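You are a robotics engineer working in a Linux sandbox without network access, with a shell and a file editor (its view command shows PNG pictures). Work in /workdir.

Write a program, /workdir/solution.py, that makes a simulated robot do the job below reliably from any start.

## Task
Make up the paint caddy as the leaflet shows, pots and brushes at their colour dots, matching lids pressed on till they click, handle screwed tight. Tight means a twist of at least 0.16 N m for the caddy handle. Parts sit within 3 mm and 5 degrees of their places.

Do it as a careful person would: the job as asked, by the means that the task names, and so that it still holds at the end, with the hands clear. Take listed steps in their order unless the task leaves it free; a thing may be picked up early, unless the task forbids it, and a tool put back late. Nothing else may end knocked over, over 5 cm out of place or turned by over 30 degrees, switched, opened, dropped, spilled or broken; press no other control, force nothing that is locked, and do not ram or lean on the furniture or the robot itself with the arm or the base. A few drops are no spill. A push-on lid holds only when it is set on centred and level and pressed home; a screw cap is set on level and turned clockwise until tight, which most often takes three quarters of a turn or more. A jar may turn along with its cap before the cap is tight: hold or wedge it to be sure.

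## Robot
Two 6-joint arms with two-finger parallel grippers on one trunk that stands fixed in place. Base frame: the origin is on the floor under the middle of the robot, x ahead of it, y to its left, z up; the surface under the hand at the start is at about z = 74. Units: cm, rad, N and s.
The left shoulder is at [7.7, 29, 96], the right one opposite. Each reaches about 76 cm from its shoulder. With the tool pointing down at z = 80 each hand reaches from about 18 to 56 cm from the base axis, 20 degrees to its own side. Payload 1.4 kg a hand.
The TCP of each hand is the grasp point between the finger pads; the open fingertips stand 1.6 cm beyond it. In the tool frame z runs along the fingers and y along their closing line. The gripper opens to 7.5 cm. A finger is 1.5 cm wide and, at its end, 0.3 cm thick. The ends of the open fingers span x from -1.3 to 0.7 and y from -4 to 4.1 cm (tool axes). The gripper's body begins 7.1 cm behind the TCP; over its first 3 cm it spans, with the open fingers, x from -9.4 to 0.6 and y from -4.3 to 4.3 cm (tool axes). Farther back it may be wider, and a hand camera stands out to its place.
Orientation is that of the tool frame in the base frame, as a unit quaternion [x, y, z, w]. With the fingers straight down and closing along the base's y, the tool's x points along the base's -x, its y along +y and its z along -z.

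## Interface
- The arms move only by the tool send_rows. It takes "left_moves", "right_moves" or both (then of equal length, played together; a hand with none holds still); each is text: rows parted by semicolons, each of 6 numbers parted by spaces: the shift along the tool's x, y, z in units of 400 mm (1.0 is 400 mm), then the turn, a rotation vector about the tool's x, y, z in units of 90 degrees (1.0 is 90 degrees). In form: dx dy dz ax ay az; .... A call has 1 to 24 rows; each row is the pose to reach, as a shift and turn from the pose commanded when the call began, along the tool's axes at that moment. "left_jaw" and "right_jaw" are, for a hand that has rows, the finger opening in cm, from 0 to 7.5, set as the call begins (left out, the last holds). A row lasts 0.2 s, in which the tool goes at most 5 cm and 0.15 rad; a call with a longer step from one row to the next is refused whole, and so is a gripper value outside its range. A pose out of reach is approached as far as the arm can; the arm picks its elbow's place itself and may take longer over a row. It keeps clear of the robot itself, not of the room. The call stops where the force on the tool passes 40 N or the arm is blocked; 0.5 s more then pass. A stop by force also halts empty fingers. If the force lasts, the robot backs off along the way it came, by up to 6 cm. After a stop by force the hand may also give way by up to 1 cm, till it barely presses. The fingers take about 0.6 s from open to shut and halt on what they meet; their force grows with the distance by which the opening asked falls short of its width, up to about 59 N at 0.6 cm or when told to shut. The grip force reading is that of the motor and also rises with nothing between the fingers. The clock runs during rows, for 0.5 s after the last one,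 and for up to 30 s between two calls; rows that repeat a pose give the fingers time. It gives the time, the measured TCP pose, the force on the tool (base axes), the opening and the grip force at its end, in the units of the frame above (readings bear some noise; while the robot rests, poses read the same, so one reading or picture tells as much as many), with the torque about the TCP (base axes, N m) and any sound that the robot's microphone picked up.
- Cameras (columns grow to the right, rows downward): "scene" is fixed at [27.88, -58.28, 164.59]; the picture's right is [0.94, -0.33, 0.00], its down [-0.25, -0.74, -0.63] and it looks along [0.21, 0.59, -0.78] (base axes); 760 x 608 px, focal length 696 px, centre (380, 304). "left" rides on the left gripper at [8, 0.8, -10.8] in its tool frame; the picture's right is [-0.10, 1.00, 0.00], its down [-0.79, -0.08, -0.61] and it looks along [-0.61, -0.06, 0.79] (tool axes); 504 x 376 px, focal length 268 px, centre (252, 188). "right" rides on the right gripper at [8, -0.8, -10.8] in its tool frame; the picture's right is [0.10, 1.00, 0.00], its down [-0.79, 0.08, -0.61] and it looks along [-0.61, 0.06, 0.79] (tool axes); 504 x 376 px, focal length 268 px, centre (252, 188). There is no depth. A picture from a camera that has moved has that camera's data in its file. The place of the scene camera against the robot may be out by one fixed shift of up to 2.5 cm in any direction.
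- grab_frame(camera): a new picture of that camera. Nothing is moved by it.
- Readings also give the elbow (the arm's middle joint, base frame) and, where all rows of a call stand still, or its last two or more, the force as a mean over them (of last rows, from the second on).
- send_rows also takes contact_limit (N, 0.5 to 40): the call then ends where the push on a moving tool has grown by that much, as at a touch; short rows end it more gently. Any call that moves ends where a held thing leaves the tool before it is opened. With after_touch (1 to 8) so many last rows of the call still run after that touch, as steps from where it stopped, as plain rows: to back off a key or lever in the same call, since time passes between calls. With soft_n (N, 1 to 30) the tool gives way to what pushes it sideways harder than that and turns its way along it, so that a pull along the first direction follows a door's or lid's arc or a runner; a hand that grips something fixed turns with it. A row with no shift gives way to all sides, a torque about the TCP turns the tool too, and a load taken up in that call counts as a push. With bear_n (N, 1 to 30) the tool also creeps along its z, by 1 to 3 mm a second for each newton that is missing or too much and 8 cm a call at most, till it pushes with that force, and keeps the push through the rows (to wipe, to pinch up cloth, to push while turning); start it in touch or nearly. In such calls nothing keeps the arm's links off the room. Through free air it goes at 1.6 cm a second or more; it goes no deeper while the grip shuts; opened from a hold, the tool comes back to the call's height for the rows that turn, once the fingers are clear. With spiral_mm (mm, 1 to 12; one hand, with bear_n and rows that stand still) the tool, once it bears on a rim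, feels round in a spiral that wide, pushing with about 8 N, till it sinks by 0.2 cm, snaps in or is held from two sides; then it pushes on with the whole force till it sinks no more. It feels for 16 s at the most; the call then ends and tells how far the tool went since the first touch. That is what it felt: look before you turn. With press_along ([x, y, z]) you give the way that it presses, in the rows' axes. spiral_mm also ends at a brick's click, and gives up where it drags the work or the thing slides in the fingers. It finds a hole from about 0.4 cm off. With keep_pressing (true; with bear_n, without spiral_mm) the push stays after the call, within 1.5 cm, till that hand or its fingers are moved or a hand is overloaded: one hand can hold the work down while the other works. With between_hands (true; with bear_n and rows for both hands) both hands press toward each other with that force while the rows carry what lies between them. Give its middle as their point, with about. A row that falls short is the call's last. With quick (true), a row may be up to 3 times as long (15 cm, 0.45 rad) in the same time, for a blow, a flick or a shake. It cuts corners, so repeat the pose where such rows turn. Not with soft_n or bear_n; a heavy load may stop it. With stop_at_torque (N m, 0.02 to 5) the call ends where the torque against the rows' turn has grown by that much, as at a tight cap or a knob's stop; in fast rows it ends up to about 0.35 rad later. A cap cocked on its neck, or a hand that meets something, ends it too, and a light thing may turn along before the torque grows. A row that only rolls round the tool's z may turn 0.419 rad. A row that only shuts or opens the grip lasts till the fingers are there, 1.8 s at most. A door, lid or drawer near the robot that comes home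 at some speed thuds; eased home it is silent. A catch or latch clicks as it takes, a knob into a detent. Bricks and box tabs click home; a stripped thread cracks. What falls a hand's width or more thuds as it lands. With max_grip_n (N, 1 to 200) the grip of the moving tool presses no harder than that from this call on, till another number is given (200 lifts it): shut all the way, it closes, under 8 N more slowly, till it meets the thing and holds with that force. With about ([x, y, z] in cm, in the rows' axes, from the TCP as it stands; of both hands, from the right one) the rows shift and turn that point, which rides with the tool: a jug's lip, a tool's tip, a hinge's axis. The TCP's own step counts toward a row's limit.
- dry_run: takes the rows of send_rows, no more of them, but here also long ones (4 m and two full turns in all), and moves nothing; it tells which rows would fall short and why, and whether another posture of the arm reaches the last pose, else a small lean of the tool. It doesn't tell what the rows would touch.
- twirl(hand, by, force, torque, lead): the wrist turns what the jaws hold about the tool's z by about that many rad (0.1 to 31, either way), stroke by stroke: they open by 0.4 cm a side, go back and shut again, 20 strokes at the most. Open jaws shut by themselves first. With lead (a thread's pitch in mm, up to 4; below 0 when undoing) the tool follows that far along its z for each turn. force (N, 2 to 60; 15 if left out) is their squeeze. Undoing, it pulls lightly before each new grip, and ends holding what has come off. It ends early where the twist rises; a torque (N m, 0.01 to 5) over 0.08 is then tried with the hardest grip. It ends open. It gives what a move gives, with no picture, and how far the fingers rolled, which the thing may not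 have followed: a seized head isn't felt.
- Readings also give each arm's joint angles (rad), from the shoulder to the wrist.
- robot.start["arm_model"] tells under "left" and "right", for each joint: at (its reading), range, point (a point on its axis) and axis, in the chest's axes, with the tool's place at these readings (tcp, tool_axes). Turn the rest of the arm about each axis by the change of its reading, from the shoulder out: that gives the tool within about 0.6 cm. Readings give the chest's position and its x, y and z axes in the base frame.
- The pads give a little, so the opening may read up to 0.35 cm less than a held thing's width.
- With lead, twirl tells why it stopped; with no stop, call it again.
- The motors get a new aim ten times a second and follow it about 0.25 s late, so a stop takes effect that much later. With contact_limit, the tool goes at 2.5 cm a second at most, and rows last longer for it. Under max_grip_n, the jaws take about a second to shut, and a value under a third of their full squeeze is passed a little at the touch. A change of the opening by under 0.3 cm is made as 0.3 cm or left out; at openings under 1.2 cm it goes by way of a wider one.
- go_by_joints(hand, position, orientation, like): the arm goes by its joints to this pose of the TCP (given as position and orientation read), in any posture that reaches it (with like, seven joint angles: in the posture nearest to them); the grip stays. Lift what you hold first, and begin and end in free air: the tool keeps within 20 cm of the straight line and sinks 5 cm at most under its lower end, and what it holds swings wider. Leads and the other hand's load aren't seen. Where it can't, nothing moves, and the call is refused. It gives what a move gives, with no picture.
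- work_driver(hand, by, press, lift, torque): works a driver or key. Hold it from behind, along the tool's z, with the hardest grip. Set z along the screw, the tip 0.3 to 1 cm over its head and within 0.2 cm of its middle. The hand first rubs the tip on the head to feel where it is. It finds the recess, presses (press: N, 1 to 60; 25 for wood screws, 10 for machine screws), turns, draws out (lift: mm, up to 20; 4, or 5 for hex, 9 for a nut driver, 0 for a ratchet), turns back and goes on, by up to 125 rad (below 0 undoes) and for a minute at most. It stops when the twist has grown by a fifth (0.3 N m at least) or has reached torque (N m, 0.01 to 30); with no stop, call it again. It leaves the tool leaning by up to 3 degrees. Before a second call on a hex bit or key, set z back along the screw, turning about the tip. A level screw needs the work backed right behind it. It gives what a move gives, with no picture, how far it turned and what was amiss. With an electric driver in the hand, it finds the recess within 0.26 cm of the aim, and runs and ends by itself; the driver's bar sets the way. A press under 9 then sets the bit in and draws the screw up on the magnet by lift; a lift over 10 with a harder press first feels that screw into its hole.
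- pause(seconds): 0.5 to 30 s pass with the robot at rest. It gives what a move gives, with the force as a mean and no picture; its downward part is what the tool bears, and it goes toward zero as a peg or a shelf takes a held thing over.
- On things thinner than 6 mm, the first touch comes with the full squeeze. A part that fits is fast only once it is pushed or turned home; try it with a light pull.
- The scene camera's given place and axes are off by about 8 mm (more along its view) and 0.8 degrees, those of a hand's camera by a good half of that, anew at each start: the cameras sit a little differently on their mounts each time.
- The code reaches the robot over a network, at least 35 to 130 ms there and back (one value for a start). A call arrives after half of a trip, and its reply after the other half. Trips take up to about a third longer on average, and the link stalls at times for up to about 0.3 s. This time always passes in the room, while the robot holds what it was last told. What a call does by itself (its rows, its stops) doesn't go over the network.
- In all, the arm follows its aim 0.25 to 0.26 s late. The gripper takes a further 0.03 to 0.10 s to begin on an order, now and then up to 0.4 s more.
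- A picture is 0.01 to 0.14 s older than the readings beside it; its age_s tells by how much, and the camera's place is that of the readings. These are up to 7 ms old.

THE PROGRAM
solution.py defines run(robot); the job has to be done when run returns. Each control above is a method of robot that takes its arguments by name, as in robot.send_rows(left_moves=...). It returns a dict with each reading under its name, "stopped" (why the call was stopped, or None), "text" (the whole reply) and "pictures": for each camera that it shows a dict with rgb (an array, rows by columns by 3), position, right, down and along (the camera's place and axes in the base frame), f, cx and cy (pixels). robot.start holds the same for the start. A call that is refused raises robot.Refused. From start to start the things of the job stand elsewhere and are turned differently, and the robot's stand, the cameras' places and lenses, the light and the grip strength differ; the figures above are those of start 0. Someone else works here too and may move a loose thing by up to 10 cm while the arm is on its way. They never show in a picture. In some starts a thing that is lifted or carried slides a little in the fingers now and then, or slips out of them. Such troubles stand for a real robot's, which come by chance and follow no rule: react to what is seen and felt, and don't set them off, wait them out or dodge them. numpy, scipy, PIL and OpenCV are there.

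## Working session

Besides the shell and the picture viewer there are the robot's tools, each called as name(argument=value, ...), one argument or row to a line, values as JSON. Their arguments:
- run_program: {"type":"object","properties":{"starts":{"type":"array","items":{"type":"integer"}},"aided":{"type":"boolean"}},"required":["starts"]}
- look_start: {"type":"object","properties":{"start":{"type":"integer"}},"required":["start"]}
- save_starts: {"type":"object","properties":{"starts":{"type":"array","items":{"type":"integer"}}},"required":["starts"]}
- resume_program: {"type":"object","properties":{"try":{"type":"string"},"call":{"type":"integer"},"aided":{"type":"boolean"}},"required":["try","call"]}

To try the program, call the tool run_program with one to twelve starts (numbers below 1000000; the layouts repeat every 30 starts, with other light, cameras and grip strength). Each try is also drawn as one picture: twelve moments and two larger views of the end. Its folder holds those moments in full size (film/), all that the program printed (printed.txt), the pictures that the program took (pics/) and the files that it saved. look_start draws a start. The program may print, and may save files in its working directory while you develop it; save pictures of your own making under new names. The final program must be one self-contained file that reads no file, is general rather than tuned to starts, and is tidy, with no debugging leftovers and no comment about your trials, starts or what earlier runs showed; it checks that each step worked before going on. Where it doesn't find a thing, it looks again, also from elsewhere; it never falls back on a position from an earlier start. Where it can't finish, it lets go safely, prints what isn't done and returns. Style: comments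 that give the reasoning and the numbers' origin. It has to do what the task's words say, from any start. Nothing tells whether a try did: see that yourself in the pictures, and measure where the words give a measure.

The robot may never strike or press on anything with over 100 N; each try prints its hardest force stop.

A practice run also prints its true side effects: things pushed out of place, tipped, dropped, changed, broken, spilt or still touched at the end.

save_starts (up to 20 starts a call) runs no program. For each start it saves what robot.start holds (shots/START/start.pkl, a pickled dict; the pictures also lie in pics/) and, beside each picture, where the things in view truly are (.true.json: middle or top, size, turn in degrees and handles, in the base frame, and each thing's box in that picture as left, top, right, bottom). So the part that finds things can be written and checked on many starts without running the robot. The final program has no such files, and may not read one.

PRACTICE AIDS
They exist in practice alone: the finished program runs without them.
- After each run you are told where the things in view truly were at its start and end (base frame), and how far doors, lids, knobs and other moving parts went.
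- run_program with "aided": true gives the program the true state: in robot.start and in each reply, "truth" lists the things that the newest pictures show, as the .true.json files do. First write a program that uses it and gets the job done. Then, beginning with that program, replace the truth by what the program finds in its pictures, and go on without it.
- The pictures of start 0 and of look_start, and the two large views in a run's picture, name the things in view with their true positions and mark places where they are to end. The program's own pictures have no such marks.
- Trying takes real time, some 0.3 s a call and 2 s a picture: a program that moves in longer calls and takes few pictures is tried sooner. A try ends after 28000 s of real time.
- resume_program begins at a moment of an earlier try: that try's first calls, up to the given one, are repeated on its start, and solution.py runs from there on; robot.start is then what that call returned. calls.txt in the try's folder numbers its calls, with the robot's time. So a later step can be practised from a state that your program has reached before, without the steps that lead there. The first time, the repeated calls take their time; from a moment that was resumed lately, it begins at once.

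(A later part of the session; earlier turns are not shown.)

```bash
cd /workdir/dev; cat src/30_arm.py src/40_caddy.py src/45_things.py
```

```text
# ---------------------------------------------------------------- one arm

class Trouble(Exception):
    """A step did not work; the text tells why."""


class Arm:
    """An arm with soft, sticking joints whose readings are off by degrees: its command, and a model of where it truly is."""

    STIFFNESS = np.array([80.0, 80, 80, 10, 10, 10])  # N m/rad, from the force read at known command offsets
    # Friction stops each joint this far short of its command, moving up and moving down. Refined as the arm moves.
    TRAIL = rad([[0.33, 1.3, 0.9, 1.25, 0.95, 0.8], [-0.33, -1.7, -1.25, -1.3, -0.95, -0.8]])
    # The errors of the readings, as expected and their spread (from fits to pictures of the caddy). For each joint:
    # zero offset, sag per unit of weight, play and gain. Then shift and tilt of the shoulder and of the camera's mount.
    EXPECTED = np.r_[rad([0, 0, -1.75, 1.1, 0, 0]), rad([0, 0.07, 0.46, 0.1, 0, 0]), -rad([0.14, 0.13, 0.07, 0, 0.12, 0.02]),
                     rad([0, 0, 0, 0.3, 0, 0.2]), 0, 0, 0, rad([0, -0.85]), np.zeros(6)]
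    SPREAD = np.r_[rad([5, 1, 1.2, 2.5, 2.5, 2.5]), rad([0.01, 0.04, 0.15, 0.3, 0.5, 0.1]), rad([0.04] * 6),
                   rad([0.2, 0.3, 0.3, 0.4, 0.5, 0.4]), 4, 4, 0.4, rad([0.3, 0.3]), [0.5] * 3, rad([0.4] * 3)]
    MIDDLE = rad([0, 25, 75, 65, 0, 0])  # the usual posture, about which the gains count

    def __init__(self, robot, side):
        start = robot.start
        self.robot, self.side = robot, side
        self.kin = Kinematics(start['arm_model'][side], np.array(start['chest position']))
        self.trail, self.errors = self.TRAIL.copy(), self.EXPECTED.copy()
        self.read(start)
        self.command = self.q.copy()
        p, R = self.kin.pose(self.q)
        given = View(start['pictures'][side])
        self.mount = R.T @ (given.p - p), R.T @ given.R
        self.sightings, self.finger_fit = [], None
        self.load = None  # the thing in the fingers
        self.heard = ''

    def read(self, reply):
        # The joints read to 0.0005 rad and the TCP to 0.01 cm, so the TCP's reading sharpens the joints'.
        q = self.kin.angles(reply[self.side + '_joint angles'])
        axes, points, tcp, _ = self.kin.chain(q)
        J, miss = np.cross(axes, tcp - points).T, np.array(reply[self.side + '_position']) - tcp
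        self.q = q + J.T @ np.linalg.solve(J @ J.T + np.eye(3) * (0.01 / 0.0005) ** 2, miss)
        self.gap = reply[self.side + '_finger_gap']
        self.reply = reply

    # -- where it truly is

    def slack(self):
        """To which side each joint's play is taken up, -1 to 1."""
        return np.tanh(2 * (self.command - self.q) / self.TRAIL[0])

    def weight(self, q):
        """The torque of the arm's own weight on each joint (kg dm), from rough masses of its four main parts."""
        axes, points, _, R = self.kin.chain(q)
        middles = [(points[..., i, :] + points[..., i + 1, :]) / 2 for i in (1, 2, 3)] + [points[..., 4, :] + 6 * R[..., 2]]
        torque = np.zeros_like(q)
        for middle, mass, borne_by in zip(middles, (1.3, 1.0, 0.5, 0.8), (2, 3, 4, 6)):
            lever = middle[..., None, :] - points
            torque[..., :borne_by] += mass / 10 * (lever[..., 0] * axes[..., 1] - lever[..., 1] * axes[..., 0])[..., :borne_by]
        return torque

    def true_angles(self, q, slack, x, weight=None):
        return q + x[:6] + x[6:12] * (self.weight(q) if weight is None else weight) + x[12:18] * slack + x[18:24] * (q - self.MIDDLE)

    def chain(self, q, slack=0.0, errors=None, weight=None):
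        """The joints' true axes and points and the tool's true pose at the readings q."""
        x = self.errors if errors is None else errors
        axes, points, p, R = self.kin.chain(self.true_angles(q, slack, x, weight))
        tilt, base = rot('x', x[27]) @ rot('y', x[28]), self.kin.base
        return axes @ tilt.T, (points - base) @ tilt.T + base + x[24:27], (p - base) @ tilt.T + base + x[24:27], tilt @ R

    def pose(self, q=None):
        """The true TCP position and tool axes, now or at the readings q."""
        return (self.chain(self.q, self.slack()) if q is None else self.chain(q))[2:]

    def readings_for(self, p, R):
        x, base = self.errors, self.kin.base
        tilt = rot('x', x[27]) @ rot('y', x[28])
        true = self.kin.solve((p - base - x[24:27]) @ tilt + base, tilt.T @ R)
        q = true - x[:6]
        for _ in range(2):
            q = q + true - self.true_angles(q, 0, x)
        return q

    def jacobian(self, point, q=None):
        """Shift (cm) and turn of a point that rides with the tool, per radian of each joint."""
        axes, points, _, _ = self.chain(self.q if q is None else q)
        return np.c_[np.cross(axes, point - points), axes].T

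    def on_mount(self, p, R, errors=None):
        """The camera's place and axes for a pose of the tool."""
        x = self.errors if errors is None else errors
        return p + R @ (self.mount[0] + x[29:32]), R @ turn(x[32:35]) @ self.mount[1]

    def locate(self, view):
        """Places a picture of this hand's camera by the model as it now stands."""
        view.tool = self.chain(*view.state)[2:]
        view.p, view.R = self.on_mount(*view.tool)

    # -- looking

    def look(self):
        """A picture from the hand's camera, placed by the arm's model, with the gripper's own parts hidden."""
        self.read(self.robot.pause(seconds=0.5))  # the joints creep on for a moment after a move
        p, R = self.pose()
        view = View(self.robot.grab_frame(camera=self.side)['pictures'][self.side], *self.on_mount(p, R))
        view.arm, view.gap, view.tool, view.state = self, self.gap, (p, R), (self.q, self.slack())
        for side in (-1, 1):
            view.cover(p + finger(side, self.gap) @ R.T)
        view.cover(p + PALM @ R.T)
        return view

    def fit_fingers(self, views):
        """Finds how the camera sits on its mount from the outline of the fingers, in pictures at different openings."""
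        plain = []
        for view in views:
            view = copy.copy(view)
            (view.p, view.R), view.hidden = self.mount, np.zeros_like(view.hidden)
            plain.append(view)
        # The mount's error turns about the camera, which a turn about the TCP mimics only together with a shift.
        lever = np.eye(6)
        lever[:3, 3:] = np.cross(self.mount[0], np.eye(3)).T * -1
        prior = lever.T @ spread(0.5, 0.4) @ lever
        self.finger_fit = align(plain, finger_outline, np.zeros(3), np.eye(3), prior, (24, 16, 10, 6, 4, 3, 2, 2), 6)
        self.calibrate()

    def note(self, view, fit, p, R):
        """Keeps a fit of the caddy, which stands at p and R, as one more measurement of the arm's errors."""
        q, slack = view.state
        J = self.jacobian(p, q)
        # Besides the picture's own uncertainty, the model misses each joint by about 0.06 degrees.
        covariance = np.linalg.inv(fit.information + spread(5, 20)) + J @ J.T * rad(0.06) ** 2 + np.linalg.inv(spread(0.02, 0.02))
        self.sightings.append((q, slack, view.R.T @ (fit.p - view.p), view.R.T @ fit.R @ R.T, p,
                               np.linalg.inv(np.linalg.cholesky(covariance))))
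        self.calibrate()

    def calibrate(self):
        """Least squares for the errors over all sightings of the caddy and the fit of the fingers."""
        if self.sightings:
            q, slack, seen_p, seen_R, true_p, whiten = map(np.array, zip(*self.sightings))
            weight = self.weight(q)
        if self.finger_fit:
            root = np.linalg.cholesky(self.finger_fit.information + spread(5, 20)).T
            fingers = self.mount[1].T @ (self.finger_fit.p - self.mount[0]), self.mount[1].T @ self.finger_fit.R

        def misses(x):
            parts = [(x - self.EXPECTED) / self.SPREAD]
            if self.finger_fit:
                p, R = self.on_mount(np.zeros(3), np.eye(3), x)
                parts.append(root @ np.r_[p + R @ fingers[0], rotvec(R @ fingers[1])])
            if self.sightings:
                p, R = self.on_mount(*self.chain(q, slack, x, weight)[2:], x)
                parts.append(apply(whiten, np.c_[p + apply(R, seen_p) - true_p, rotvec(R @ seen_R)]).ravel())
            return np.concatenate(parts)

        result = least_squares(misses, self.errors, x_scale=self.SPREAD, loss='soft_l1', f_scale=2.5, max_nfev=60, ftol=1e-4)
        self.errors, self.misfit = result.x, result.fun

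    # -- moving

    def send(self, path, jaw=None, **options):
        """Commands these joint angles one after the other, in rows within the robot's 5 cm and 0.15 rad."""
        rows, a = [], self.command
        for b in path:
            (pa, Ra), (pb, Rb) = self.kin.pose(a), self.kin.pose(b)
            count = int(max(norm(pb - pa) / 4, norm(rotvec(Ra.T @ Rb)) / 0.12, np.abs(b - a).max() / 0.15)) + 1
            rows += [a + (b - a) * (i + 1) / count for i in range(count)]
            a = b
        rows = np.clip(rows, self.kin.range[:, 0] + 0.004, self.kin.range[:, 1] - 0.004)
        rows[:, 2] = np.maximum(rows[:, 2], self.kin.bend + 0.12)  # a straight elbow would make the robot cut the row short
        if jaw is not None:
            options[self.side + '_jaw'] = float(np.clip(jaw, 0, 7.5))
        for i in range(0, len(rows), 24):
            (p0, R0), (P, R) = self.kin.pose(self.command), self.kin.pose(rows[i:i + 24])
            steps = np.c_[(P - p0) @ R0 / 40, rotvec(R0.T @ R) / (np.pi / 2)]
            options[self.side + '_moves'] = ';'.join(' '.join('%.6f' % v for v in step) for step in steps)
            self.read(self.robot.send_rows(**options))
            self.command = rows[i:i + 24][-1]
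            self.heard += self.reply['text']
            if self.reply['stopped'] or 'out of reach' in self.reply['text']:
                why = self.reply['stopped'] or 'out of reach'
                self.reset_command()
                raise Trouble('the %s arm was stopped: %s' % (self.side, why))

    def reset_command(self):
        """After a stop the robot has changed its command in a way that isn't told; a joint move sets it anew."""
        p, R = self.kin.pose(self.q)
        self.command = self.q.copy()
        for rise in (0.3, 1.5):
            goal = self.kin.solve(p + rise * UP, R)
            try:
                self.read(self.robot.go_by_joints(hand=self.side, position=list(p + rise * UP), like=self.reply[self.side + '_joint angles'],
                                                  orientation=list(Rotation.from_matrix(R).as_quat())))
            except self.robot.Refused:
                continue
            self.command = self.q.copy() if np.isnan(goal).any() else goal
            return

    def lead(self, way):
        """What friction holds each joint back by, for ways from -1 (down) to 1 (up)."""
        return self.trail.mean(0) + np.clip(way, -1, 1) * (self.trail[0] - self.trail[1]) / 2

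    def move(self, path, **options):
        """Takes the readings along `path` through free air: each joint's command runs ahead by its friction."""
        path = np.vstack([self.q, path])
        # Easing in over the last step halves the scatter of where the joints stick.
        path = np.vstack([path[:-1], path[-2] + np.array([0.55, 0.85, 0.97, 0.999, 1])[:, None] * (path[-1] - path[-2])])
        steps, whole = np.diff(path, axis=0), path[-1] - path[0]
        moving = np.abs(path - self.q).max(0) > rad(0.12)  # finer steps drown in the joints' sticking
        leads = self.lead(np.sign(steps))
        # A joint that is to stay is left well inside its friction. The first row takes up most of the others' slack,
        # so that they set off together.
        resting = np.clip(self.command, self.q + self.lead(-0.7), self.q + self.lead(0.7))
        self.send(np.where(moving, np.vstack([self.q + self.lead(0.7 * np.sign(steps[0])), path[1:] + leads]), resting), **options)
        for j in np.flatnonzero((np.abs(whole) > rad(1)) & (steps[-1] * whole > 0)):
            way = int(whole[j] < 0)
            share = np.clip((self.command[j] - self.q[j]) / self.TRAIL[way, j], 0.5, 1.6)
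            self.trail[way, j] += 0.25 * (share * self.TRAIL[way, j] - self.trail[way, j])

    def press(self, path, point, force, twist=(0, 0, 0), **options):
        """Goes along `path` in touch with something. The joints are springs, so commands that lie beyond the path by
        torque over stiffness make `point` (tool axes) push with `force` (N) and `twist` (N m): one for all rows, or one each."""
        p, R = self.pose(path)
        wrench = np.c_[np.broadcast_to(force, p.shape) / 100, np.broadcast_to(twist, p.shape)]
        give = np.array([w @ self.jacobian(at, q) for w, at, q in zip(wrench, p + R @ point, path)]) / self.STIFFNESS
        # Friction is made up for in the direction in which a joint moves or, where it hardly does, pushes.
        steps = np.diff(np.vstack([self.q, path]), axis=0)
        self.send(path + give + self.lead(steps / rad(0.1) + 0.5 * np.clip(give / self.TRAIL[0], -1, 1)), **options)

    def relax(self):
        """Takes the push off all joints, where they stand."""
        self.send([self.q + self.lead(0)])

    def path(self, p, R):
        path = self.readings_for(p, R)
        if np.isnan(path).any():
            raise Trouble('the way is out of reach')
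        return path

    def line(self, p, R, step=2.0):
        """The readings along a straight way of the tool from where it is to p and R."""
        p0, R0 = self.pose(self.q)
        w = rotvec(R @ R0.T)
        count = int(max(norm(p - p0) / step, norm(w) / rad(3 * step))) + 1
        t = np.arange(1, count + 1)[:, None] / count
        return self.path(p0 + t * (p - p0), turn(t * w) @ R0)

    def trim(self, point, goal, within, tries=4):
        """Brings `point` (tool axes) over or under `goal`. The big joints stick by 2 to 3 mm at the hand and the wrist's
        by a third of that, so the wrist does it alone where it can."""
        for _ in range(tries):
            p, R = self.pose()
            miss = (goal - p - R @ point)[:2]
            if norm(miss) < within:
                return
            J = self.jacobian(p + R @ point)[:2]
            best = (np.inf,)
            for joints in ([3], [4], [3, 4], [1, 4], [2, 4], [0, 3], [0, 1], [0, 2]):
                step = np.zeros(6)
                step[joints] = np.linalg.lstsq(J[:, joints], miss, rcond=None)[0]
                full = self.jacobian(p + R @ point)
                cost = (norm(J @ step - miss) ** 2 + np.sum((J[:, joints] * rad(0.2)) ** 2)
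                        + (0.15 * (full[2] @ step)) ** 2 + (0.05 * deg(norm(full[3:] @ step))) ** 2)
                best = min(best, (cost, step), key=lambda option: option[0])
            self.move([self.q + best[1]])

    def grip(self, jaw, **options):
        self.send([self.command], jaw=jaw, **options)

    # -- what it holds

    def load_pose(self):
        p, R = self.pose()
        return p + R @ self.load.held[0], R @ self.load.held[1]

    def tool_for(self, p, R):
        """Where the tool has to be for its load to have the middle p and the axes R."""
        R = R @ self.load.held[1].T
        return p - R @ self.load.held[0], R


# ---------------------------------------------------------------- the caddy

TABLE, MAT, DECK = 74.0, 74.9, 78.4  # heights of the table, of the mat on it and of the caddy's top
# The caddy's top as measured in pictures (cm), from the middle of the six pot wells; the long side runs along y.
DECK_BOX = np.array([[-8.98, -18.22], [7.8, 9.52]])
MAT_BOX = np.array([[-11.5, -47.9], [21.1, 41.1]])  # the mat on which it stands
PEG = (7.05, 20.4)  # a pin of 1.4 cm on the mat
WELLS = [(x, y) for x in (4.2, -4.2) for y in (-6.4, 0, 6.4)]
WELL_DOTS = [(x, y) for x in (7.03, -7.24) for y in (-6.4, 0, 6.4)]
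HOLES = [(5.3, y) for y in (-11.0, -13.8, -16.6)]
HOLE_DOTS = [(3.72, y) for _, y in HOLES]
BEAKER_WELL, STUD = (-3.5, -14.0), (-0.1, -3.35)
CIRCLES = ([(c, 1.86, 28, True) for c in WELLS] + [(BEAKER_WELL, 2.55, 36, True)] + [(c, 0.48, 10, True) for c in HOLES]
           + [(c, 0.61, 14, False) for c in WELL_DOTS] + [(c, 0.42, 10, False) for c in HOLE_DOTS])
WOOD = np.array([200.0, 150, 100])


def woodiness(view):
    """0 to 1 for each pixel: how much it has the orange-brown of the caddy."""
    r, g, b = np.moveaxis(cv2.GaussianBlur(view.rgb, (0, 0), 1), 2, 0)
    warm = (r - b) / (r + 20)
    hue = (g - b) / np.maximum(r - b, 1)
    return np.clip((warm - 0.12) / 0.15, 0, 1) * np.clip(1.6 - np.abs(hue - 0.48) / 0.22, 0, 1)


class Caddy:
    """The caddy's place. Everything else is measured against it, so an error in it shifts the whole scene alike."""

    def __init__(self, p, heading):
        self.p, self.R = np.r_[p, DECK], rot('z', heading)
        points, outward, self.owner = [], [], []
        for i, (centre, radius, count, _) in enumerate(CIRCLES):
            points.append(np.r_[centre, 0] + ring(radius, count))
            outward.append(ring(1, count))
            self.owner += [i] * count
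        corners = self.corners()
        for a, b in zip(corners, np.roll(corners, -1, 0)):
            points.append(a + (b - a) * np.linspace(0.03, 0.97, 26)[:, None])
            outward.append(np.tile(unit(np.cross(b - a, UP)), (26, 1)))
            self.owner += [-1] * 26
        self.points, self.outward, self.owner = np.vstack(points), np.vstack(outward), np.array(self.owner)

    @staticmethod
    def corners():
        (x0, y0), (x1, y1) = DECK_BOX
        return np.array([[x0, y0, 0], [x1, y0, 0], [x1, y1, 0], [x0, y1, 0]])

    def at(self, xy, z=DECK):
        return self.p + self.R @ np.r_[xy, z - DECK]

    def local(self, P):
        return (P - self.p) @ self.R

    def inside(self, P, box):
        """How far inside a box (given in the caddy's axes) the points lie, seen from above; below 0 outside."""
        xy = self.local(P)[..., :2]
        return np.minimum(xy - box[0], box[1] - xy).min(-1)

    def ground(self, P):
        return np.where(self.inside(P, MAT_BOX) > 0, MAT, TABLE)

    def outline(self, view, p, R):
        P, outward = p + self.points @ R.T, self.outward @ R.T
        # The colour steps outward: from a dark well or a dot of whatever colour to wood, and from wood to grey.
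        centres = p + np.array([np.r_[c[0], 0] for c in CIRCLES]) @ R.T
        dots = WOOD - sample(view.rgb, view.project(centres))
        steps = np.where(np.array([c[3] for c in CIRCLES])[:, None], [110, 90, 70], dots)
        tint = unit(np.vstack([steps, [-0.75, 0, 0.66]]))[self.owner]
        # A side that faces the camera is of the same wood as the top, so the edge between them is left out.
        keep = (self.owner >= 0) | (np.sum((view.p - P) * outward, 1) < 0)
        return P[keep], view.normals(P, np.cross(R[:, 2], outward))[keep], tint[keep]

    @staticmethod
    def template(xy):
        """How bright the wood is at points of the caddy's top: 1 on it, less in the wells and 0 beside it."""
        value = np.all((xy > DECK_BOX[0]) & (xy < DECK_BOX[1]), -1).astype(np.float32)
        for centre, radius, _, _ in CIRCLES[:7]:
            value[norm(xy - centre, axis=-1) < radius] = 0.5
        return value

    @classmethod
    def search(cls, view, middle, half, headings):
        """The best match in the picture, laid flat at the caddy's height, within `half` cm of `middle`: score, p, heading."""
        cell, size = 0.4, 21.0
        axis = np.arange(-half - size, half + size, cell)
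        flat = np.stack(np.meshgrid(middle[0] + axis, middle[1] + axis, indexing='ij'), -1)
        P = np.concatenate([flat, np.full(flat.shape[:2] + (1,), DECK)], -1)
        uv = view.project(P)
        shown = view.shows(uv) & ((P - view.p) @ view.R[:, 2] > 2)
        wood = sample((woodiness(view) * view.rgb[..., 0]).astype(np.float32), uv) * shown
        wood = np.minimum(wood / np.percentile(np.r_[wood[wood > 30], 255], 60), 1)
        local = np.stack(np.meshgrid(*[np.arange(-size, size, cell)] * 2, indexing='ij'), -1)
        best = (-np.inf,)
        for heading in headings:
            shape = cls.template(local @ rot('z', heading)[:2, :2])
            # Least squares over the shown pixels, against a picture without any caddy.
            gain = (2 * cv2.matchTemplate(wood.astype(np.float32), shape, cv2.TM_CCORR)
                    - cv2.matchTemplate(shown.astype(np.float32), shape ** 2, cv2.TM_CCORR)) / np.sum(shape ** 2)
            i, j = np.unravel_index(gain.argmax(), gain.shape)
            if gain[i, j] > best[0]:
                best = gain[i, j], flat[i, j] + size, heading
        return best

    def measure(self, view, rough):
        """Fits the caddy in a picture; `rough` when the camera's place may be off by centimetres and degrees."""
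        if not rough:
            return align([view], self.outline, self.p, self.R, spread(0.6, 1.2), (7, 4, 3, 2, 2), 7)
        heading = rotvec(self.R)[2]
        _, xy, heading = self.search(view, self.p, 12, heading + rad(np.arange(-12, 13, 2)))
        p = np.r_[xy, DECK]
        fits = [align([view], self.outline, view.p + scale * (p - view.p), rot('z', heading), spread(3, 6),
                      (14, 12, 10, 8, 6, 4, 3, 2, 2), 7) for scale in (1, 0.93, 1.07)]
        return max(fits, key=lambda fit: fit.matched)


# ---------------------------------------------------------------- the loose things

class Shape:
    """A body of revolution: convex parts, each a list of (radius, height over the middle) in cm."""

    def __init__(self, parts, rim=None, plain=None):
        self.parts, self.rim = parts, rim  # `rim` is a circle on top that shows as an edge inside the outline
        self.plain = len(parts) if plain is None else plain  # how many parts are round enough to be fitted
        self.clouds = [np.vstack([ring(r, 48) + h * UP for r, h in part]) for part in parts]
        self.radius, self.half = np.vstack(parts).max(0)

    def outline(self, view, p, R):
        polygons, found = [], []
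        for cloud in self.clouds:
            P = p + cloud @ R.T
            uv = view.project(P)
            order = cv2.convexHull(uv.astype(np.float32), returnPoints=False)[:, 0]
            side = np.roll(uv[order], -1, 0) - uv[order]
            polygons.append((P[order], uv[order], unit(np.c_[side[:, 1], -side[:, 0]]), np.cumsum(norm(side, axis=1))))
        for i, (P, _, normals, length) in enumerate(polygons[:self.plain]):
            count = int(np.clip(length[-1] / 2.5, 20, 100))
            at = (np.arange(count) + 0.5) * length[-1] / count
            k = np.minimum(np.searchsorted(length, at), len(P) - 1)
            back = ((length[k] - at) / (np.diff(length, prepend=0)[k] + 1e-9))[:, None]
            points = P[k] * back + P[(k + 1) % len(P)] * (1 - back)
            uv, keep = view.project(points), np.ones(count, bool)
            for _, corners, outward, _ in polygons[:i] + polygons[i + 1:]:
                keep &= (uv @ outward.T - np.sum(corners * outward, 1)).max(1) > 0.3
            found.append((points[keep], normals[k][keep]))
        if self.rim:
            outward = ring(1, 40) @ R.T
            P = p + self.rim[0] * outward + self.rim[1] * R[:, 2]
            toward = unit(view.p - P)
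            keep = (np.sum(toward * outward, 1) > 0.25) & (toward @ R[:, 2] > 0.1)
            found.append((P[keep], view.normals(P, np.cross(R[:, 2], outward))[keep]))
        return np.vstack([f[0] for f in found]), np.vstack([f[1] for f in found]), None


SHAPES = {
    'pot': Shape([[(1.58, -2.1), (1.79, -1.86), (1.79, 1.42)], [(1.61, 1.42), (1.61, 2.1)]]),
    'lid': Shape([[(1.94, -0.55), (1.96, 0.55)]], rim=(1.96, 0.55)),
    'beaker': Shape([[(2.5, -3.3), (2.5, 3.3)]], rim=(2.38, 3.3)),
    'handle': Shape([[(0.9, -5.35), (0.9, -3.5), (0.7, 1.0)], [(0.7, 1.0), (0.95, 3.0)], [(0.95, 3.0), (1.55, 3.4), (1.55, 4.7), (1.1, 5.35)]]),
    'brush': Shape([[(0.35, -8.4), (0.45, -1.0), (0.42, 3.0)], [(0.4, 3.0), (0.8, 5.5), (0.8, 8.4)]], plain=1),
}


def upright(axis):
    """Axes whose z lies along `axis`, by the shortest turn from upright."""
    side = np.cross(UP, axis)
    return turn(unit(side) * np.arctan2(norm(side), axis[2]))


class Thing:
    """A loose thing; p (its middle) and R (z along its axis, to its top) are None until it has been seen."""

    def __init__(self, kind, colour):
        self.kind, self.colour, self.shape = kind, colour, SHAPES[kind]
        self.name = '%s %s' % (colour, kind)
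        self.size = np.hypot(self.shape.radius, self.shape.half)
        self.p = self.R = self.held = None
        self.placed = False

    def lying(self, count):
        """The height of its middle and its axes when it lies on its side, for so many directions."""
        rise = 0.065 if self.kind == 'handle' else 0  # it lies on its knob and its foot
        height = {'handle': 1.27, 'brush': 0.45}.get(self.kind, self.shape.radius)
        return [(height, upright(unit(axis + rise * UP))) for axis in ring(1, count)]

    def distance(self, P):
        along = (P - self.p) @ self.R[:, 2]
        across = np.sqrt(np.maximum(np.sum((P - self.p) ** 2, -1) - along ** 2, 0))
        least = np.inf
        for part in self.shape.parts[-2:] if self.kind == 'pot' else self.shape.parts:
            (_, low), (radius, high) = np.min(part, 0), np.max(part, 0)
            a, b = across - radius, np.abs(along - (low + high) / 2) - (high - low) / 2
            least = np.minimum(least, np.hypot(np.maximum(a, 0), np.maximum(b, 0)) + np.minimum(np.maximum(a, b), 0))
        return least

    def hulls(self):
        return [self.p + cloud[::3] @ self.R.T for cloud in self.shape.clouds]

    def balls(self, p, R):
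        """Points on its surface as balls without radius, for a middle at p and axes R."""
        heights = np.linspace(-self.shape.half, self.shape.half, int(self.shape.half) + 2)
        radii = np.interp(heights, *np.vstack(self.shape.parts).T[::-1])
        P = np.vstack([ring(r, 8 if r > 1 else 4) + h * UP for r, h in zip(radii, heights)])
        return np.c_[p + P @ R.T, np.zeros(len(P))]
```

```bash
cd /workdir/dev; cat src/47_find.py src/50_plan.py src/55_grasp.py
```

```text
# ---------------------------------------------------------------- finding things

# Hue (degrees) and saturation of the paints in opponent colours, once the table has been made grey.
HUES = {'red': (33, 0.6), 'orange': (53, 0.52), 'yellow': (78, 0.5), 'green': (165, 0.35), 'teal': (-147, 0.33),
        'blue': (-109, 0.52), 'purple': (-58, 0.27), 'brown': (39, 0.25)}
WORK_BOX = np.array([[-40.0, -64], [22, 56]])  # the table before the leaflet, in the caddy's axes


class Tones:
    """A picture's colours freed from its cast and exposure: the mat has brightness 1 and the bare table 1.5."""

    def __init__(self, view, caddy):
        grid = np.stack(np.meshgrid(np.arange(-32, 18, 1.5), np.arange(-56, 46, 1.5), [MAT - DECK]), -1).reshape(-1, 3)
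        P = caddy.p + grid @ caddy.R.T
        P = P[view.shows(view.project(P)) & (caddy.inside(P, DECK_BOX) < -1) & ((P - view.p) @ view.R[:, 2] > 2)]
        ground = sample(view.rgb, view.project(P)) / np.where(caddy.ground(P) == MAT, 1, 1.5)[:, None]
        ground = ground[(np.ptp(ground, axis=1) < 0.45 * ground.mean(1)) & (ground.mean(1) > 50)]
        grey = np.median(ground, 0) if len(ground) > 8 else np.full(3, 130.0)
        image = cv2.GaussianBlur(view.rgb, (0, 0), 0.8) / grey.astype(np.float32)
        opponent = image @ OPPONENT.T.astype(np.float32)
        self.light = image.mean(2)
        self.hue = deg(np.arctan2(opponent[..., 2], opponent[..., 1]))
        self.saturation = np.hypot(opponent[..., 1], opponent[..., 2]) / (1.73 * self.light + 0.02)
        dy, dx = np.gradient(opponent, axis=(0, 1))
        self.tensor = np.dstack([np.sum(dx * dx, 2), np.sum(dx * dy, 2), np.sum(dy * dy, 2)])
        self.maps = {}

    def like(self, colour):
        """0 to 1 for each pixel: how well it has that colour."""
        if colour not in self.maps:
            def ramp(x, zero, one):
                return np.clip((x - zero) / (one - zero), 0, 1)
            if colour in HUES:
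                hue, saturation = HUES[colour]
                like = ramp(np.abs((self.hue - hue + 180) % 360 - 180), 16, 9) * ramp(self.saturation / saturation, 0.35, 0.65)
                if colour == 'brown':
                    like *= ramp(self.saturation, 0.48, 0.38) * ramp(self.light, 0.95, 0.75)
            else:
                low, high = {'black': ((0, 0.05), (0.62, 0.5)), 'grey': ((0.2, 0.3), (1.4, 1.15)), 'white': ((0.8, 1.15), (9, 8))}[colour]
                like = ramp(self.saturation, 0.2, 0.12) * ramp(self.light, *low) * ramp(self.light, *high)
            self.maps[colour] = like.astype(np.float32)
        return self.maps[colour]

    def striking(self, colour):
        """What sets a thing of that colour off from its ground: the light of a white top, the dark of the beaker's mouth."""
        if colour == 'white':
            return self.like(colour) * np.clip(self.light - 1, 0, 0.9) * 2
        return self.like(colour) * np.clip(4.5 - 5 * self.light, 0, 1) if colour == 'grey' else self.like(colour)

    def rate(self, view, colour, uv, normals):
        """For outlines (any leading axes): the sum of each point's evidence, 0 to 1, and how many points are in view."""
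        def pick(image, offset):
            at = np.rint(uv + offset * normals).astype(int)
            return image[np.clip(at[..., 1], 0, image.shape[0] - 1), np.clip(at[..., 0], 0, image.shape[1] - 1)]
        xx, xy, yy = np.moveaxis(pick(self.tensor, 0), -1, 0)
        across = xx * normals[:, 0] ** 2 + 2 * xy * normals[:, 0] * normals[:, 1] + yy * normals[:, 1] ** 2
        edge = np.sqrt(np.maximum(3 * across - 2 * (xx + yy), 0))  # nothing for an edge over 35 degrees askew
        like = self.like(colour)
        value = edge / (edge + 0.012) * pick(like, -2.5)
        if colour not in ('white', 'grey'):
            value = value * (1 - 0.6 * pick(like, 2.5))
        shown = view.shows(uv)
        return np.sum(value * shown, -1), shown.sum(-1)


class Finder:
    """Finds things by colour and outline in pictures whose cameras' places are known."""

    def __init__(self, caddy):
        self.caddy = caddy

    def tones(self, view):
        if not hasattr(view, 'tones'):
            view.tones = Tones(view, self.caddy)
        return view.tones

    def spots(self, view, thing, near, radius):
        """Up to four points, at about the thing's height, where the picture has a blob of its colour and size."""
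        cell, height = 0.35, {'brush': MAT + 7, 'beaker': MAT + 6}.get(thing.kind, MAT + thing.shape.half * 0.5)
        axis = np.arange(-radius - 5, radius + 5, cell)
        P = np.stack(np.meshgrid(near[0] + axis, near[1] + axis, [height]), -1)[:, :, 0]
        uv = view.project(P)
        shown = view.shows(uv) & ((P - view.p) @ view.R[:, 2] > 3)
        flat = sample(self.tones(view).striking(thing.colour), uv) * shown

        def mean(cm):
            return cv2.GaussianBlur(flat, (0, 0), cm / cell) / (cv2.GaussianBlur(shown.astype(np.float32), (0, 0), cm / cell) + 0.05)
        size = 1.8 if thing.kind in ('brush', 'handle') else 1.1
        blob = mean(size) - mean(2.2 * size)
        peak = (blob == ndimage.maximum_filter(blob, 9)) & (blob > 0.035) & shown & (norm(P[..., :2] - near[:2], axis=-1) < radius)
        peak &= (self.caddy.inside(P, WORK_BOX) > 0) & (norm(P - view.p, axis=-1) < 55)
        return P[peak][np.argsort(-blob[peak])[:4]]

    def stances(self, thing, view, spot):
        """The ways in which the thing may rest about that spot: middle and axes."""
        shape, ray = thing.shape, spot - view.p
        anchor = {'beaker': 3.0, 'brush': -1.4}.get(thing.kind, 0)  # the height over its middle of what the spot shows

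        def rest(axis, height, anchor=0.0):
            point = spot
            for _ in range(2):
                level = DECK if self.caddy.inside(point, DECK_BOX) > 0 else self.caddy.ground(point)
                point = view.p + ray * (level + height + anchor - view.p[2]) / ray[2]
            return point - anchor * UP, upright(axis)
        found = [rest(UP, shape.half, anchor)]
        if thing.kind in ('pot', 'lid') and abs(self.caddy.inside(found[0][0], MAT_BOX)) < 3:
            # Half on the mat, it leans away from it by 15 to 28 degrees.
            p = found[0][0]
            away = min((self.caddy.R @ v for v in ring(1, 4)), key=lambda v: self.caddy.inside(p + v, MAT_BOX))
            found.append((view.p + ray * (MAT + shape.half - 0.3 - view.p[2]) / ray[2], upright(unit(UP + 0.38 * away))))
        if thing.kind != 'lid':
            rise = 0.065 if thing.kind == 'handle' else 0  # it lies on its knob and its foot
            found += [rest(unit(axis + rise * UP), shape.radius * 0.8 if thing.kind in ('handle', 'brush') else shape.radius)
                      for axis in ring(1, {'handle': 24, 'brush': 36}.get(thing.kind, 12))]
        return found

    def guesses(self, view, thing, spot):
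        """The two stances whose outlines, shifted about the spot, suit the picture best."""
        scale = view.f / ((spot - view.p) @ view.R[:, 2])
        steps = np.linspace(-1, 1, 17) * max(1.8, 0.45 * thing.shape.half) * scale
        shifts = np.stack(np.meshgrid(steps, steps), -1).reshape(-1, 1, 2)
        found = []
        for p, R in self.stances(thing, view, spot):
            P, normals, _ = thing.shape.outline(view, p, R)
            some = slice(None, None, len(P) // 30 + 1)
            value, count = self.tones(view).rate(view, thing.colour, view.project(P[some]) + shifts, normals[some])
            value = value / (count + 0.15 * len(P[some]) + 1)
            ray = view.R @ np.r_[(view.project(p) + shifts[value.argmax(), 0] - view.centre) / view.f, 1]
            found.append((value.max() + 0.05 * (R[2, 2] > 0.8), view.p + ray * (p[2] - view.p[2]) / ray[2], R))
        return [f for f in sorted(found, key=lambda f: -f[0])[:2] if f[0] > 0.3]

    def rating(self, views, thing, p, R):
        """The evidence for the thing at that pose, 0 to 1; few points in view count as little evidence."""
        total, count = 0, 12
        for view in views:
            P, normals, _ = thing.shape.outline(view, p, R)
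            value, shown = self.tones(view).rate(view, thing.colour, view.project(P), normals)
            total, count = total + value, count + shown
        return total / count

    def seeing(self, views, p, things, most=4):
        """The nearest views that show the point p, with the given things hidden where they stand before it."""
        views = [v for v in views if (p - v.p) @ v.R[:, 2] > 4 and v.shows(v.project(p + ring(1.5, 6) @ v.R.T)).sum() >= 2]
        views = sorted(views, key=lambda v: norm(p - v.p))[:most]
        deck = Box(self.caddy.p, self.caddy.R, (*DECK_BOX[0], MAT - DECK), (*DECK_BOX[1], 0)).hulls()
        for view in views:
            self.tones(view)
        return [v.covered([hull for t in things if norm((t.p - v.p)[:2]) < norm((p - v.p)[:2]) for hull in t.hulls()]
                          + (deck if self.behind_deck(v.p, p) else [])) for v in views]

    def behind_deck(self, eye, p):
        return self.caddy.inside(p, DECK_BOX) < 0 < self.caddy.inside(eye + (p - eye) * np.linspace(0, 1, 30)[:, None], DECK_BOX).max()

    def candidates(self, views, thing, near, radius, others):
        """Poses that the thing may have within `radius` of `near`, best first, as (rating, fit)."""
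        guesses = []
        for view in views:
            self.tones(view)
            view = view.covered([hull for t in others for hull in t.hulls()])
            guesses += [guess for spot in self.spots(view, thing, near, radius) for guess in self.guesses(view, thing, spot)]
        found, tried = [], []
        for _, p, R in sorted(guesses, key=lambda guess: -guess[0]):
            if len(tried) < 8 and not any(norm(p - q) < 1 and R[:, 2] @ axis > 0.97 for q, axis in tried):
                tried.append((p, R[:, 2]))
                seeing = self.seeing(views, p, others)
                tilt = 2 if R[2, 2] > 0.99 else 8
                fit = align(seeing, thing.shape.outline, p, R, spread((1, 1, 0.3), (tilt, tilt, 12)), (7, 5, 3, 2))
                found.append((self.rating(seeing, thing, fit.p, fit.R), fit))
        return sorted(found, key=lambda f: -f[0])

    def assign(self, views, wanted, near, radius, known):
        """Gives each wanted thing its best pose, the surest first, so that no two claim the same spot."""
        known = list(known)
        for plain in (False, True):  # paints first: they are the surest, and then hide what lies behind them
            group = [t for t in wanted if (t.colour not in HUES) == plain]
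            found = [(rating, t, fit) for t in group for rating, fit in self.candidates(views, t, near, radius, known)]
            for rating, thing, fit in sorted(found, key=lambda f: -f[0]):
                if rating > 0.4 and thing not in known and all(t.distance(fit.p) > 0.5 for t in known):
                    thing.p, thing.R, thing.rating = fit.p, fit.R, rating
                    known.append(thing)
        return [t for t in wanted if t not in known]


PAINTS = ('red', 'yellow', 'white', 'black', 'green', 'blue')
BRUSHES = ('orange', 'purple', 'teal')
KIT = ([('pot', c) for c in PAINTS] + [('lid', c) for c in PAINTS] + [('brush', c) for c in BRUSHES]
       + [('beaker', 'grey'), ('handle', 'brown')])


# ---------------------------------------------------------------- keeping clear

class Box:
    def __init__(self, p, R, low, high, ground=False):
        self.p, self.R, self.half = p + R @ (np.add(low, high) / 2), R, np.subtract(high, low) / 2
        self.size, self.ground = norm(self.half), ground

    def distance(self, P):
        d = np.abs((P - self.p) @ self.R) - self.half
        return norm(np.maximum(d, 0), axis=-1) + np.minimum(d.max(-1), 0)

    def hulls(self):
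        return [self.p + (np.array(list(itertools.product((-1, 1), repeat=3))) * self.half) @ self.R.T]


class Ball:
    def __init__(self, p, size):
        self.p, self.size = p, size

    def distance(self, P):
        return norm(P - self.p, axis=-1) - self.size


def hand_balls(arm, gap, load=True):
    """The hand and what it holds as balls (x, y, z, radius) in tool axes."""
    camera = arm.mount[0] - arm.mount[1][:, 2] * 1.3
    balls = [np.c_[finger(side, gap), np.zeros(len(FINGER))] for side in (-1, 1)] + [np.c_[PALM, np.zeros(len(PALM))]]
    balls.append([(-4.4, 0, -11, 3.3), (-4.4, 0, -15, 3.3), (-4.4, 0, -18, 3.5), (*camera, 1.7), (5, 0, -12.4, 1), (2, 0, -12.4, 1)])
    if load and arm.load:
        balls.append(arm.load.balls(*arm.load.held))
    return np.vstack(balls)


def arm_balls(arm, q):
    """Wrist, forearm and elbow as middles and radii; the wrist's motor stands out 9 cm along its axis."""
    axes, points, _, _ = arm.chain(q)
    elbow, hinge, wrist, out = points[..., 2, :], points[..., 3, :], points[..., 4, :], -axes[..., 4, :]
    middles = [wrist + 3 * out, wrist + 7 * out, hinge] + [elbow + t * (hinge - elbow) for t in (0, 0.25, 0.5, 0.75)]
    return np.stack(middles, -2), np.array([3.6, 3.6, 5, 6, 4.5, 4.5, 4.5])


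def clearance(arm, q, balls, obstacles, reaching=0.0):
    """The least distance (cm) of hand and arm from the obstacles, for each row of readings q.

    When `reaching` for something, the fingertips count as that much farther from the ground than they are.
    """
    q = np.nan_to_num(q)
    p, R = arm.pose(q)
    middles, radii = arm_balls(arm, q)
    P = np.concatenate([p[..., None, :] + balls[:, :3] @ np.swapaxes(R, -1, -2), middles], -2)
    radii = np.r_[balls[:, 3], radii]
    grace = np.r_[reaching * (balls[:, 2] > -2), np.zeros(middles.shape[-2])]
    least = np.minimum((P[..., 2] - radii + grace).min(-1) - TABLE, 6)
    low, high = P.reshape(-1, 3).min(0), P.reshape(-1, 3).max(0)
    for obstacle in obstacles:
        if norm(obstacle.p - np.clip(obstacle.p, low, high)) < obstacle.size + 9:
            least = np.minimum(least, (obstacle.distance(P) - radii + grace * getattr(obstacle, 'ground', 0)).min(-1))
    return least


def between(a, b, count):
    return a[..., None, :] + (b - a)[..., None, :] * (np.arange(1, count + 1) / count)[:, None]


def route(arm, goal, obstacles, gap, wanted=2.0):
    """Readings from the present posture to `goal`: straight in joint space where that is clear, else by two via points."""
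    balls = hand_balls(arm, gap)
    start = arm.q
    ends = clearance(arm, np.array([start, goal]), balls, obstacles)

    def shortfall(corners):
        # Near its ends the way can't be clearer than they are; from there the room asked for grows with the distance.
        path = np.concatenate([between(a, b, count) for a, b, count in corners], -2)
        tcp = arm.pose(path)[0]
        asked = wanted
        for end, room in zip((start, goal), ends):
            asked = np.minimum(asked, room - 0.2 + 0.25 * norm(tcp - arm.pose(end)[0], axis=-1))
        return np.maximum(asked - clearance(arm, path, balls, obstacles), 0).max(-1)

    def rows(a, b):
        return between(a, b, int(max(norm(arm.pose(a)[0] - arm.pose(b)[0]) / 3, np.abs(b - a).max() / 0.11)) + 1)

    if shortfall([(start, goal, 2 * len(rows(start, goal)))]) <= 0:
        return rows(start, goal)
    random = np.random.default_rng(0)
    best = (np.inf,)
    for wide in (0.4, 0.8, 1.3, 2):
        vias = []
        for end, other in ((start, goal), (goal, start)):
            p, R = arm.pose(end + (other - end) * random.uniform(0, 0.4, (40, 1)) * random.integers(0, 2, (40, 1)))
            back = unit(np.r_[(arm.kin.base - arm.pose(end)[0])[:2], 0])
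            p = p + wide * (random.uniform(2, 14, (40, 1)) * UP + random.uniform(0, 8, (40, 1)) * back + random.normal(0, 1.5, (40, 3)))
            vias.append(arm.readings_for(p, R))
        a, b = (via[(arm.kin.margin(vias[0]) > 0.03) & (arm.kin.margin(vias[1]) > 0.03)] for via in vias)
        if len(a):
            short = shortfall([(start + 0 * a, a, 6), (a, b, 14), (b, goal + 0 * b, 6)])
            cost = 20 * short + norm(a - start, axis=1) + norm(b - a, axis=1) + norm(goal - b, axis=1)
            i = cost.argmin()
            if cost[i] < best[0]:
                best = cost[i], short[i], a[i], b[i]
            if best[1] <= 0:
                break
    if len(best) == 1 or best[1] > 0.6 * wanted:
        raise Trouble('no clear way for the %s arm' % arm.side)
    _, _, a, b = best
    return np.vstack([rows(start, a), rows(a, b), rows(b, goal)])


# ---------------------------------------------------------------- choosing grasps

# All things are round, so a grasp is just how far the fingers lean from the thing's axis (0: from its top, 90: from
# its side); from which side they come (the azimuth) is free, at picking and again at placing.
LEANS = np.arange(-60, 241, 5)
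AZIMUTHS = np.arange(0, 360, 10)
Grip = collections.namedtuple('Grip', 'pad height width force lean lift')
# The thing's axis passes through the point `pad` (tool axes) at `height` over its middle. Then its width (cm), the
# squeeze (N), the lean that suits it best and how far it is lifted at first (cm).
GRIPS = {
    'pot': Grip((0.1, 0, 0.8), 0.7, 3.6, 35, 20, 5),
    'lid': Grip((0.3, 0, 1.25), 0.03, 4.0, 30, 20, 4),
    'beaker': Grip((0.1, 0, 0.7), 1.9, 5.0, 25, 35, 5),
    'brush': Grip((0.1, 0, 0.7), 0.0, 0.9, 50, 65, 6),
    'handle': Grip((0.1, 0, 0.7), 4.2, 3.1, 45, 50, 4),
}
OPENING = 1.6  # how much wider than the thing the fingers come down


def in_hand(thing, lean):
    """The thing's middle and axes in tool axes, for any array of leans."""
    grip = GRIPS[thing.kind]
    R = np.swapaxes(aim(0, lean), -1, -2)
    return grip.pad - grip.height * R[..., 2], R


def way_out(R):
    """The direction in which the open hand comes and goes: half up, half along the fingers."""
    return unit(UP - R[..., 2])


def postures(arm, thing, p, R, obstacles, tilt=0):
    """For each lean, the cost of the best way to hold the thing at p and R (infinite if there is none) and its azimuth.

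    It also has to be possible to come and go, to lift the thing, and to lean it toward the hand by `tilt` degrees.
    """
    grip = GRIPS[thing.kind]
    held = in_hand(thing, LEANS)[0][:, None]
    axes = R @ aim(AZIMUTHS, LEANS[:, None])
    tilted = R @ aim(AZIMUTHS, LEANS[:, None] + tilt)
    tcp = p - apply(axes, held)
    possible = (axes[..., 2, 2] < 0.1) & (np.abs(axes[..., 2, 1]) < 0.55)  # not from below, and closing about level
    tcp, axes, tilted = tcp[possible], axes[possible], tilted[possible]
    q = arm.readings_for(np.stack([tcp, tcp + 2 * way_out(axes), tcp + 5 * way_out(axes), tcp + grip.lift * UP, tcp + 2.5 * UP]),
                         np.stack([axes] * 4 + [tilted]))
    margin = arm.kin.margin(q).min(0)
    room, good = np.zeros(len(tcp)), margin > 0.05
    if good.any():
        room[good] = clearance(arm, q[:, good], hand_balls(arm, grip.width + OPENING, False), obstacles, 0.9).min(0)
    cost = np.full(possible.shape, np.inf)
    # The arm's model is best near the middle of the wrist's range, and a level closing line slips least.
    cost[possible] = np.where(good & (room > 0.4), 3 * np.maximum(1 - margin / 0.22, 0) ** 2 + 4 * np.maximum(1 - room / 1.4, 0) ** 2
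                              + (q[0, :, 4] / 0.9) ** 2 + (q[0, :, 5] / 2) ** 2 + (axes[:, 2, 1] / 0.4) ** 2, np.inf)
    return cost.min(1), AZIMUTHS[cost.argmin(1)]


Hop = collections.namedtuple('Hop', 'arm lean start end p R last')  # `start` and `end` are azimuths
REGRASP = 3.0  # the cost of setting a thing down on the way


def plan(arms, thing, goal, tilt, obstacles, rests):
    """The first hop of the cheapest way to the pose `goal`; rests() gives the poses where it may be set down between."""
    liking = ((LEANS - GRIPS[thing.kind].lean) / 30) ** 2  # for the last hop, which has to be exact
    stops = [(thing.p, thing.R), goal]
    tables = [[postures(arm, thing, *stops[i], obstacles, (0, tilt)[i]) for arm in arms] for i in (0, 1)]
    for more in (None, rests):
        if more:
            stops += more()
            tables += [[postures(arm, thing, *stop, obstacles) for arm in arms] for stop in stops[2:]]
        cost = np.array([[table[0] for table in row] for row in tables])
        cost[1] += liking
        hops = (cost[:, None] + cost[None]).reshape(len(stops), len(stops), -1)
        left = np.where(np.arange(len(stops)) == 1, 0, np.inf)  # the cost from each stop to the goal
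        steps = hops.min(-1) + REGRASP + 0.02 * norm(np.array([s[0] for s in stops])[:, None] - [s[0] for s in stops], axis=-1)
        for _ in range(3):
            left = np.minimum(left, (steps + left).min(1))
        total = (steps[0] + left)[1:]
        if total.min() < 2 * REGRASP + 1.5 or more and np.isfinite(total.min()):
            stop = total.argmin() + 1
            side, i = np.unravel_index(hops[0, stop].argmin(), cost[0].shape)
            if DEBUG: print(thing.name, 'plan %.1f' % total.min(), arms[side].side, LEANS[i], tables[0][side][1][i], tables[stop][side][1][i], stop == 1 or stops[stop][0].round(0))
            return Hop(arms[side], LEANS[i], tables[0][side][1][i], tables[stop][side][1][i], *stops[stop], stop == 1)
    raise Trouble('no way to take the %s' % thing.name)
```

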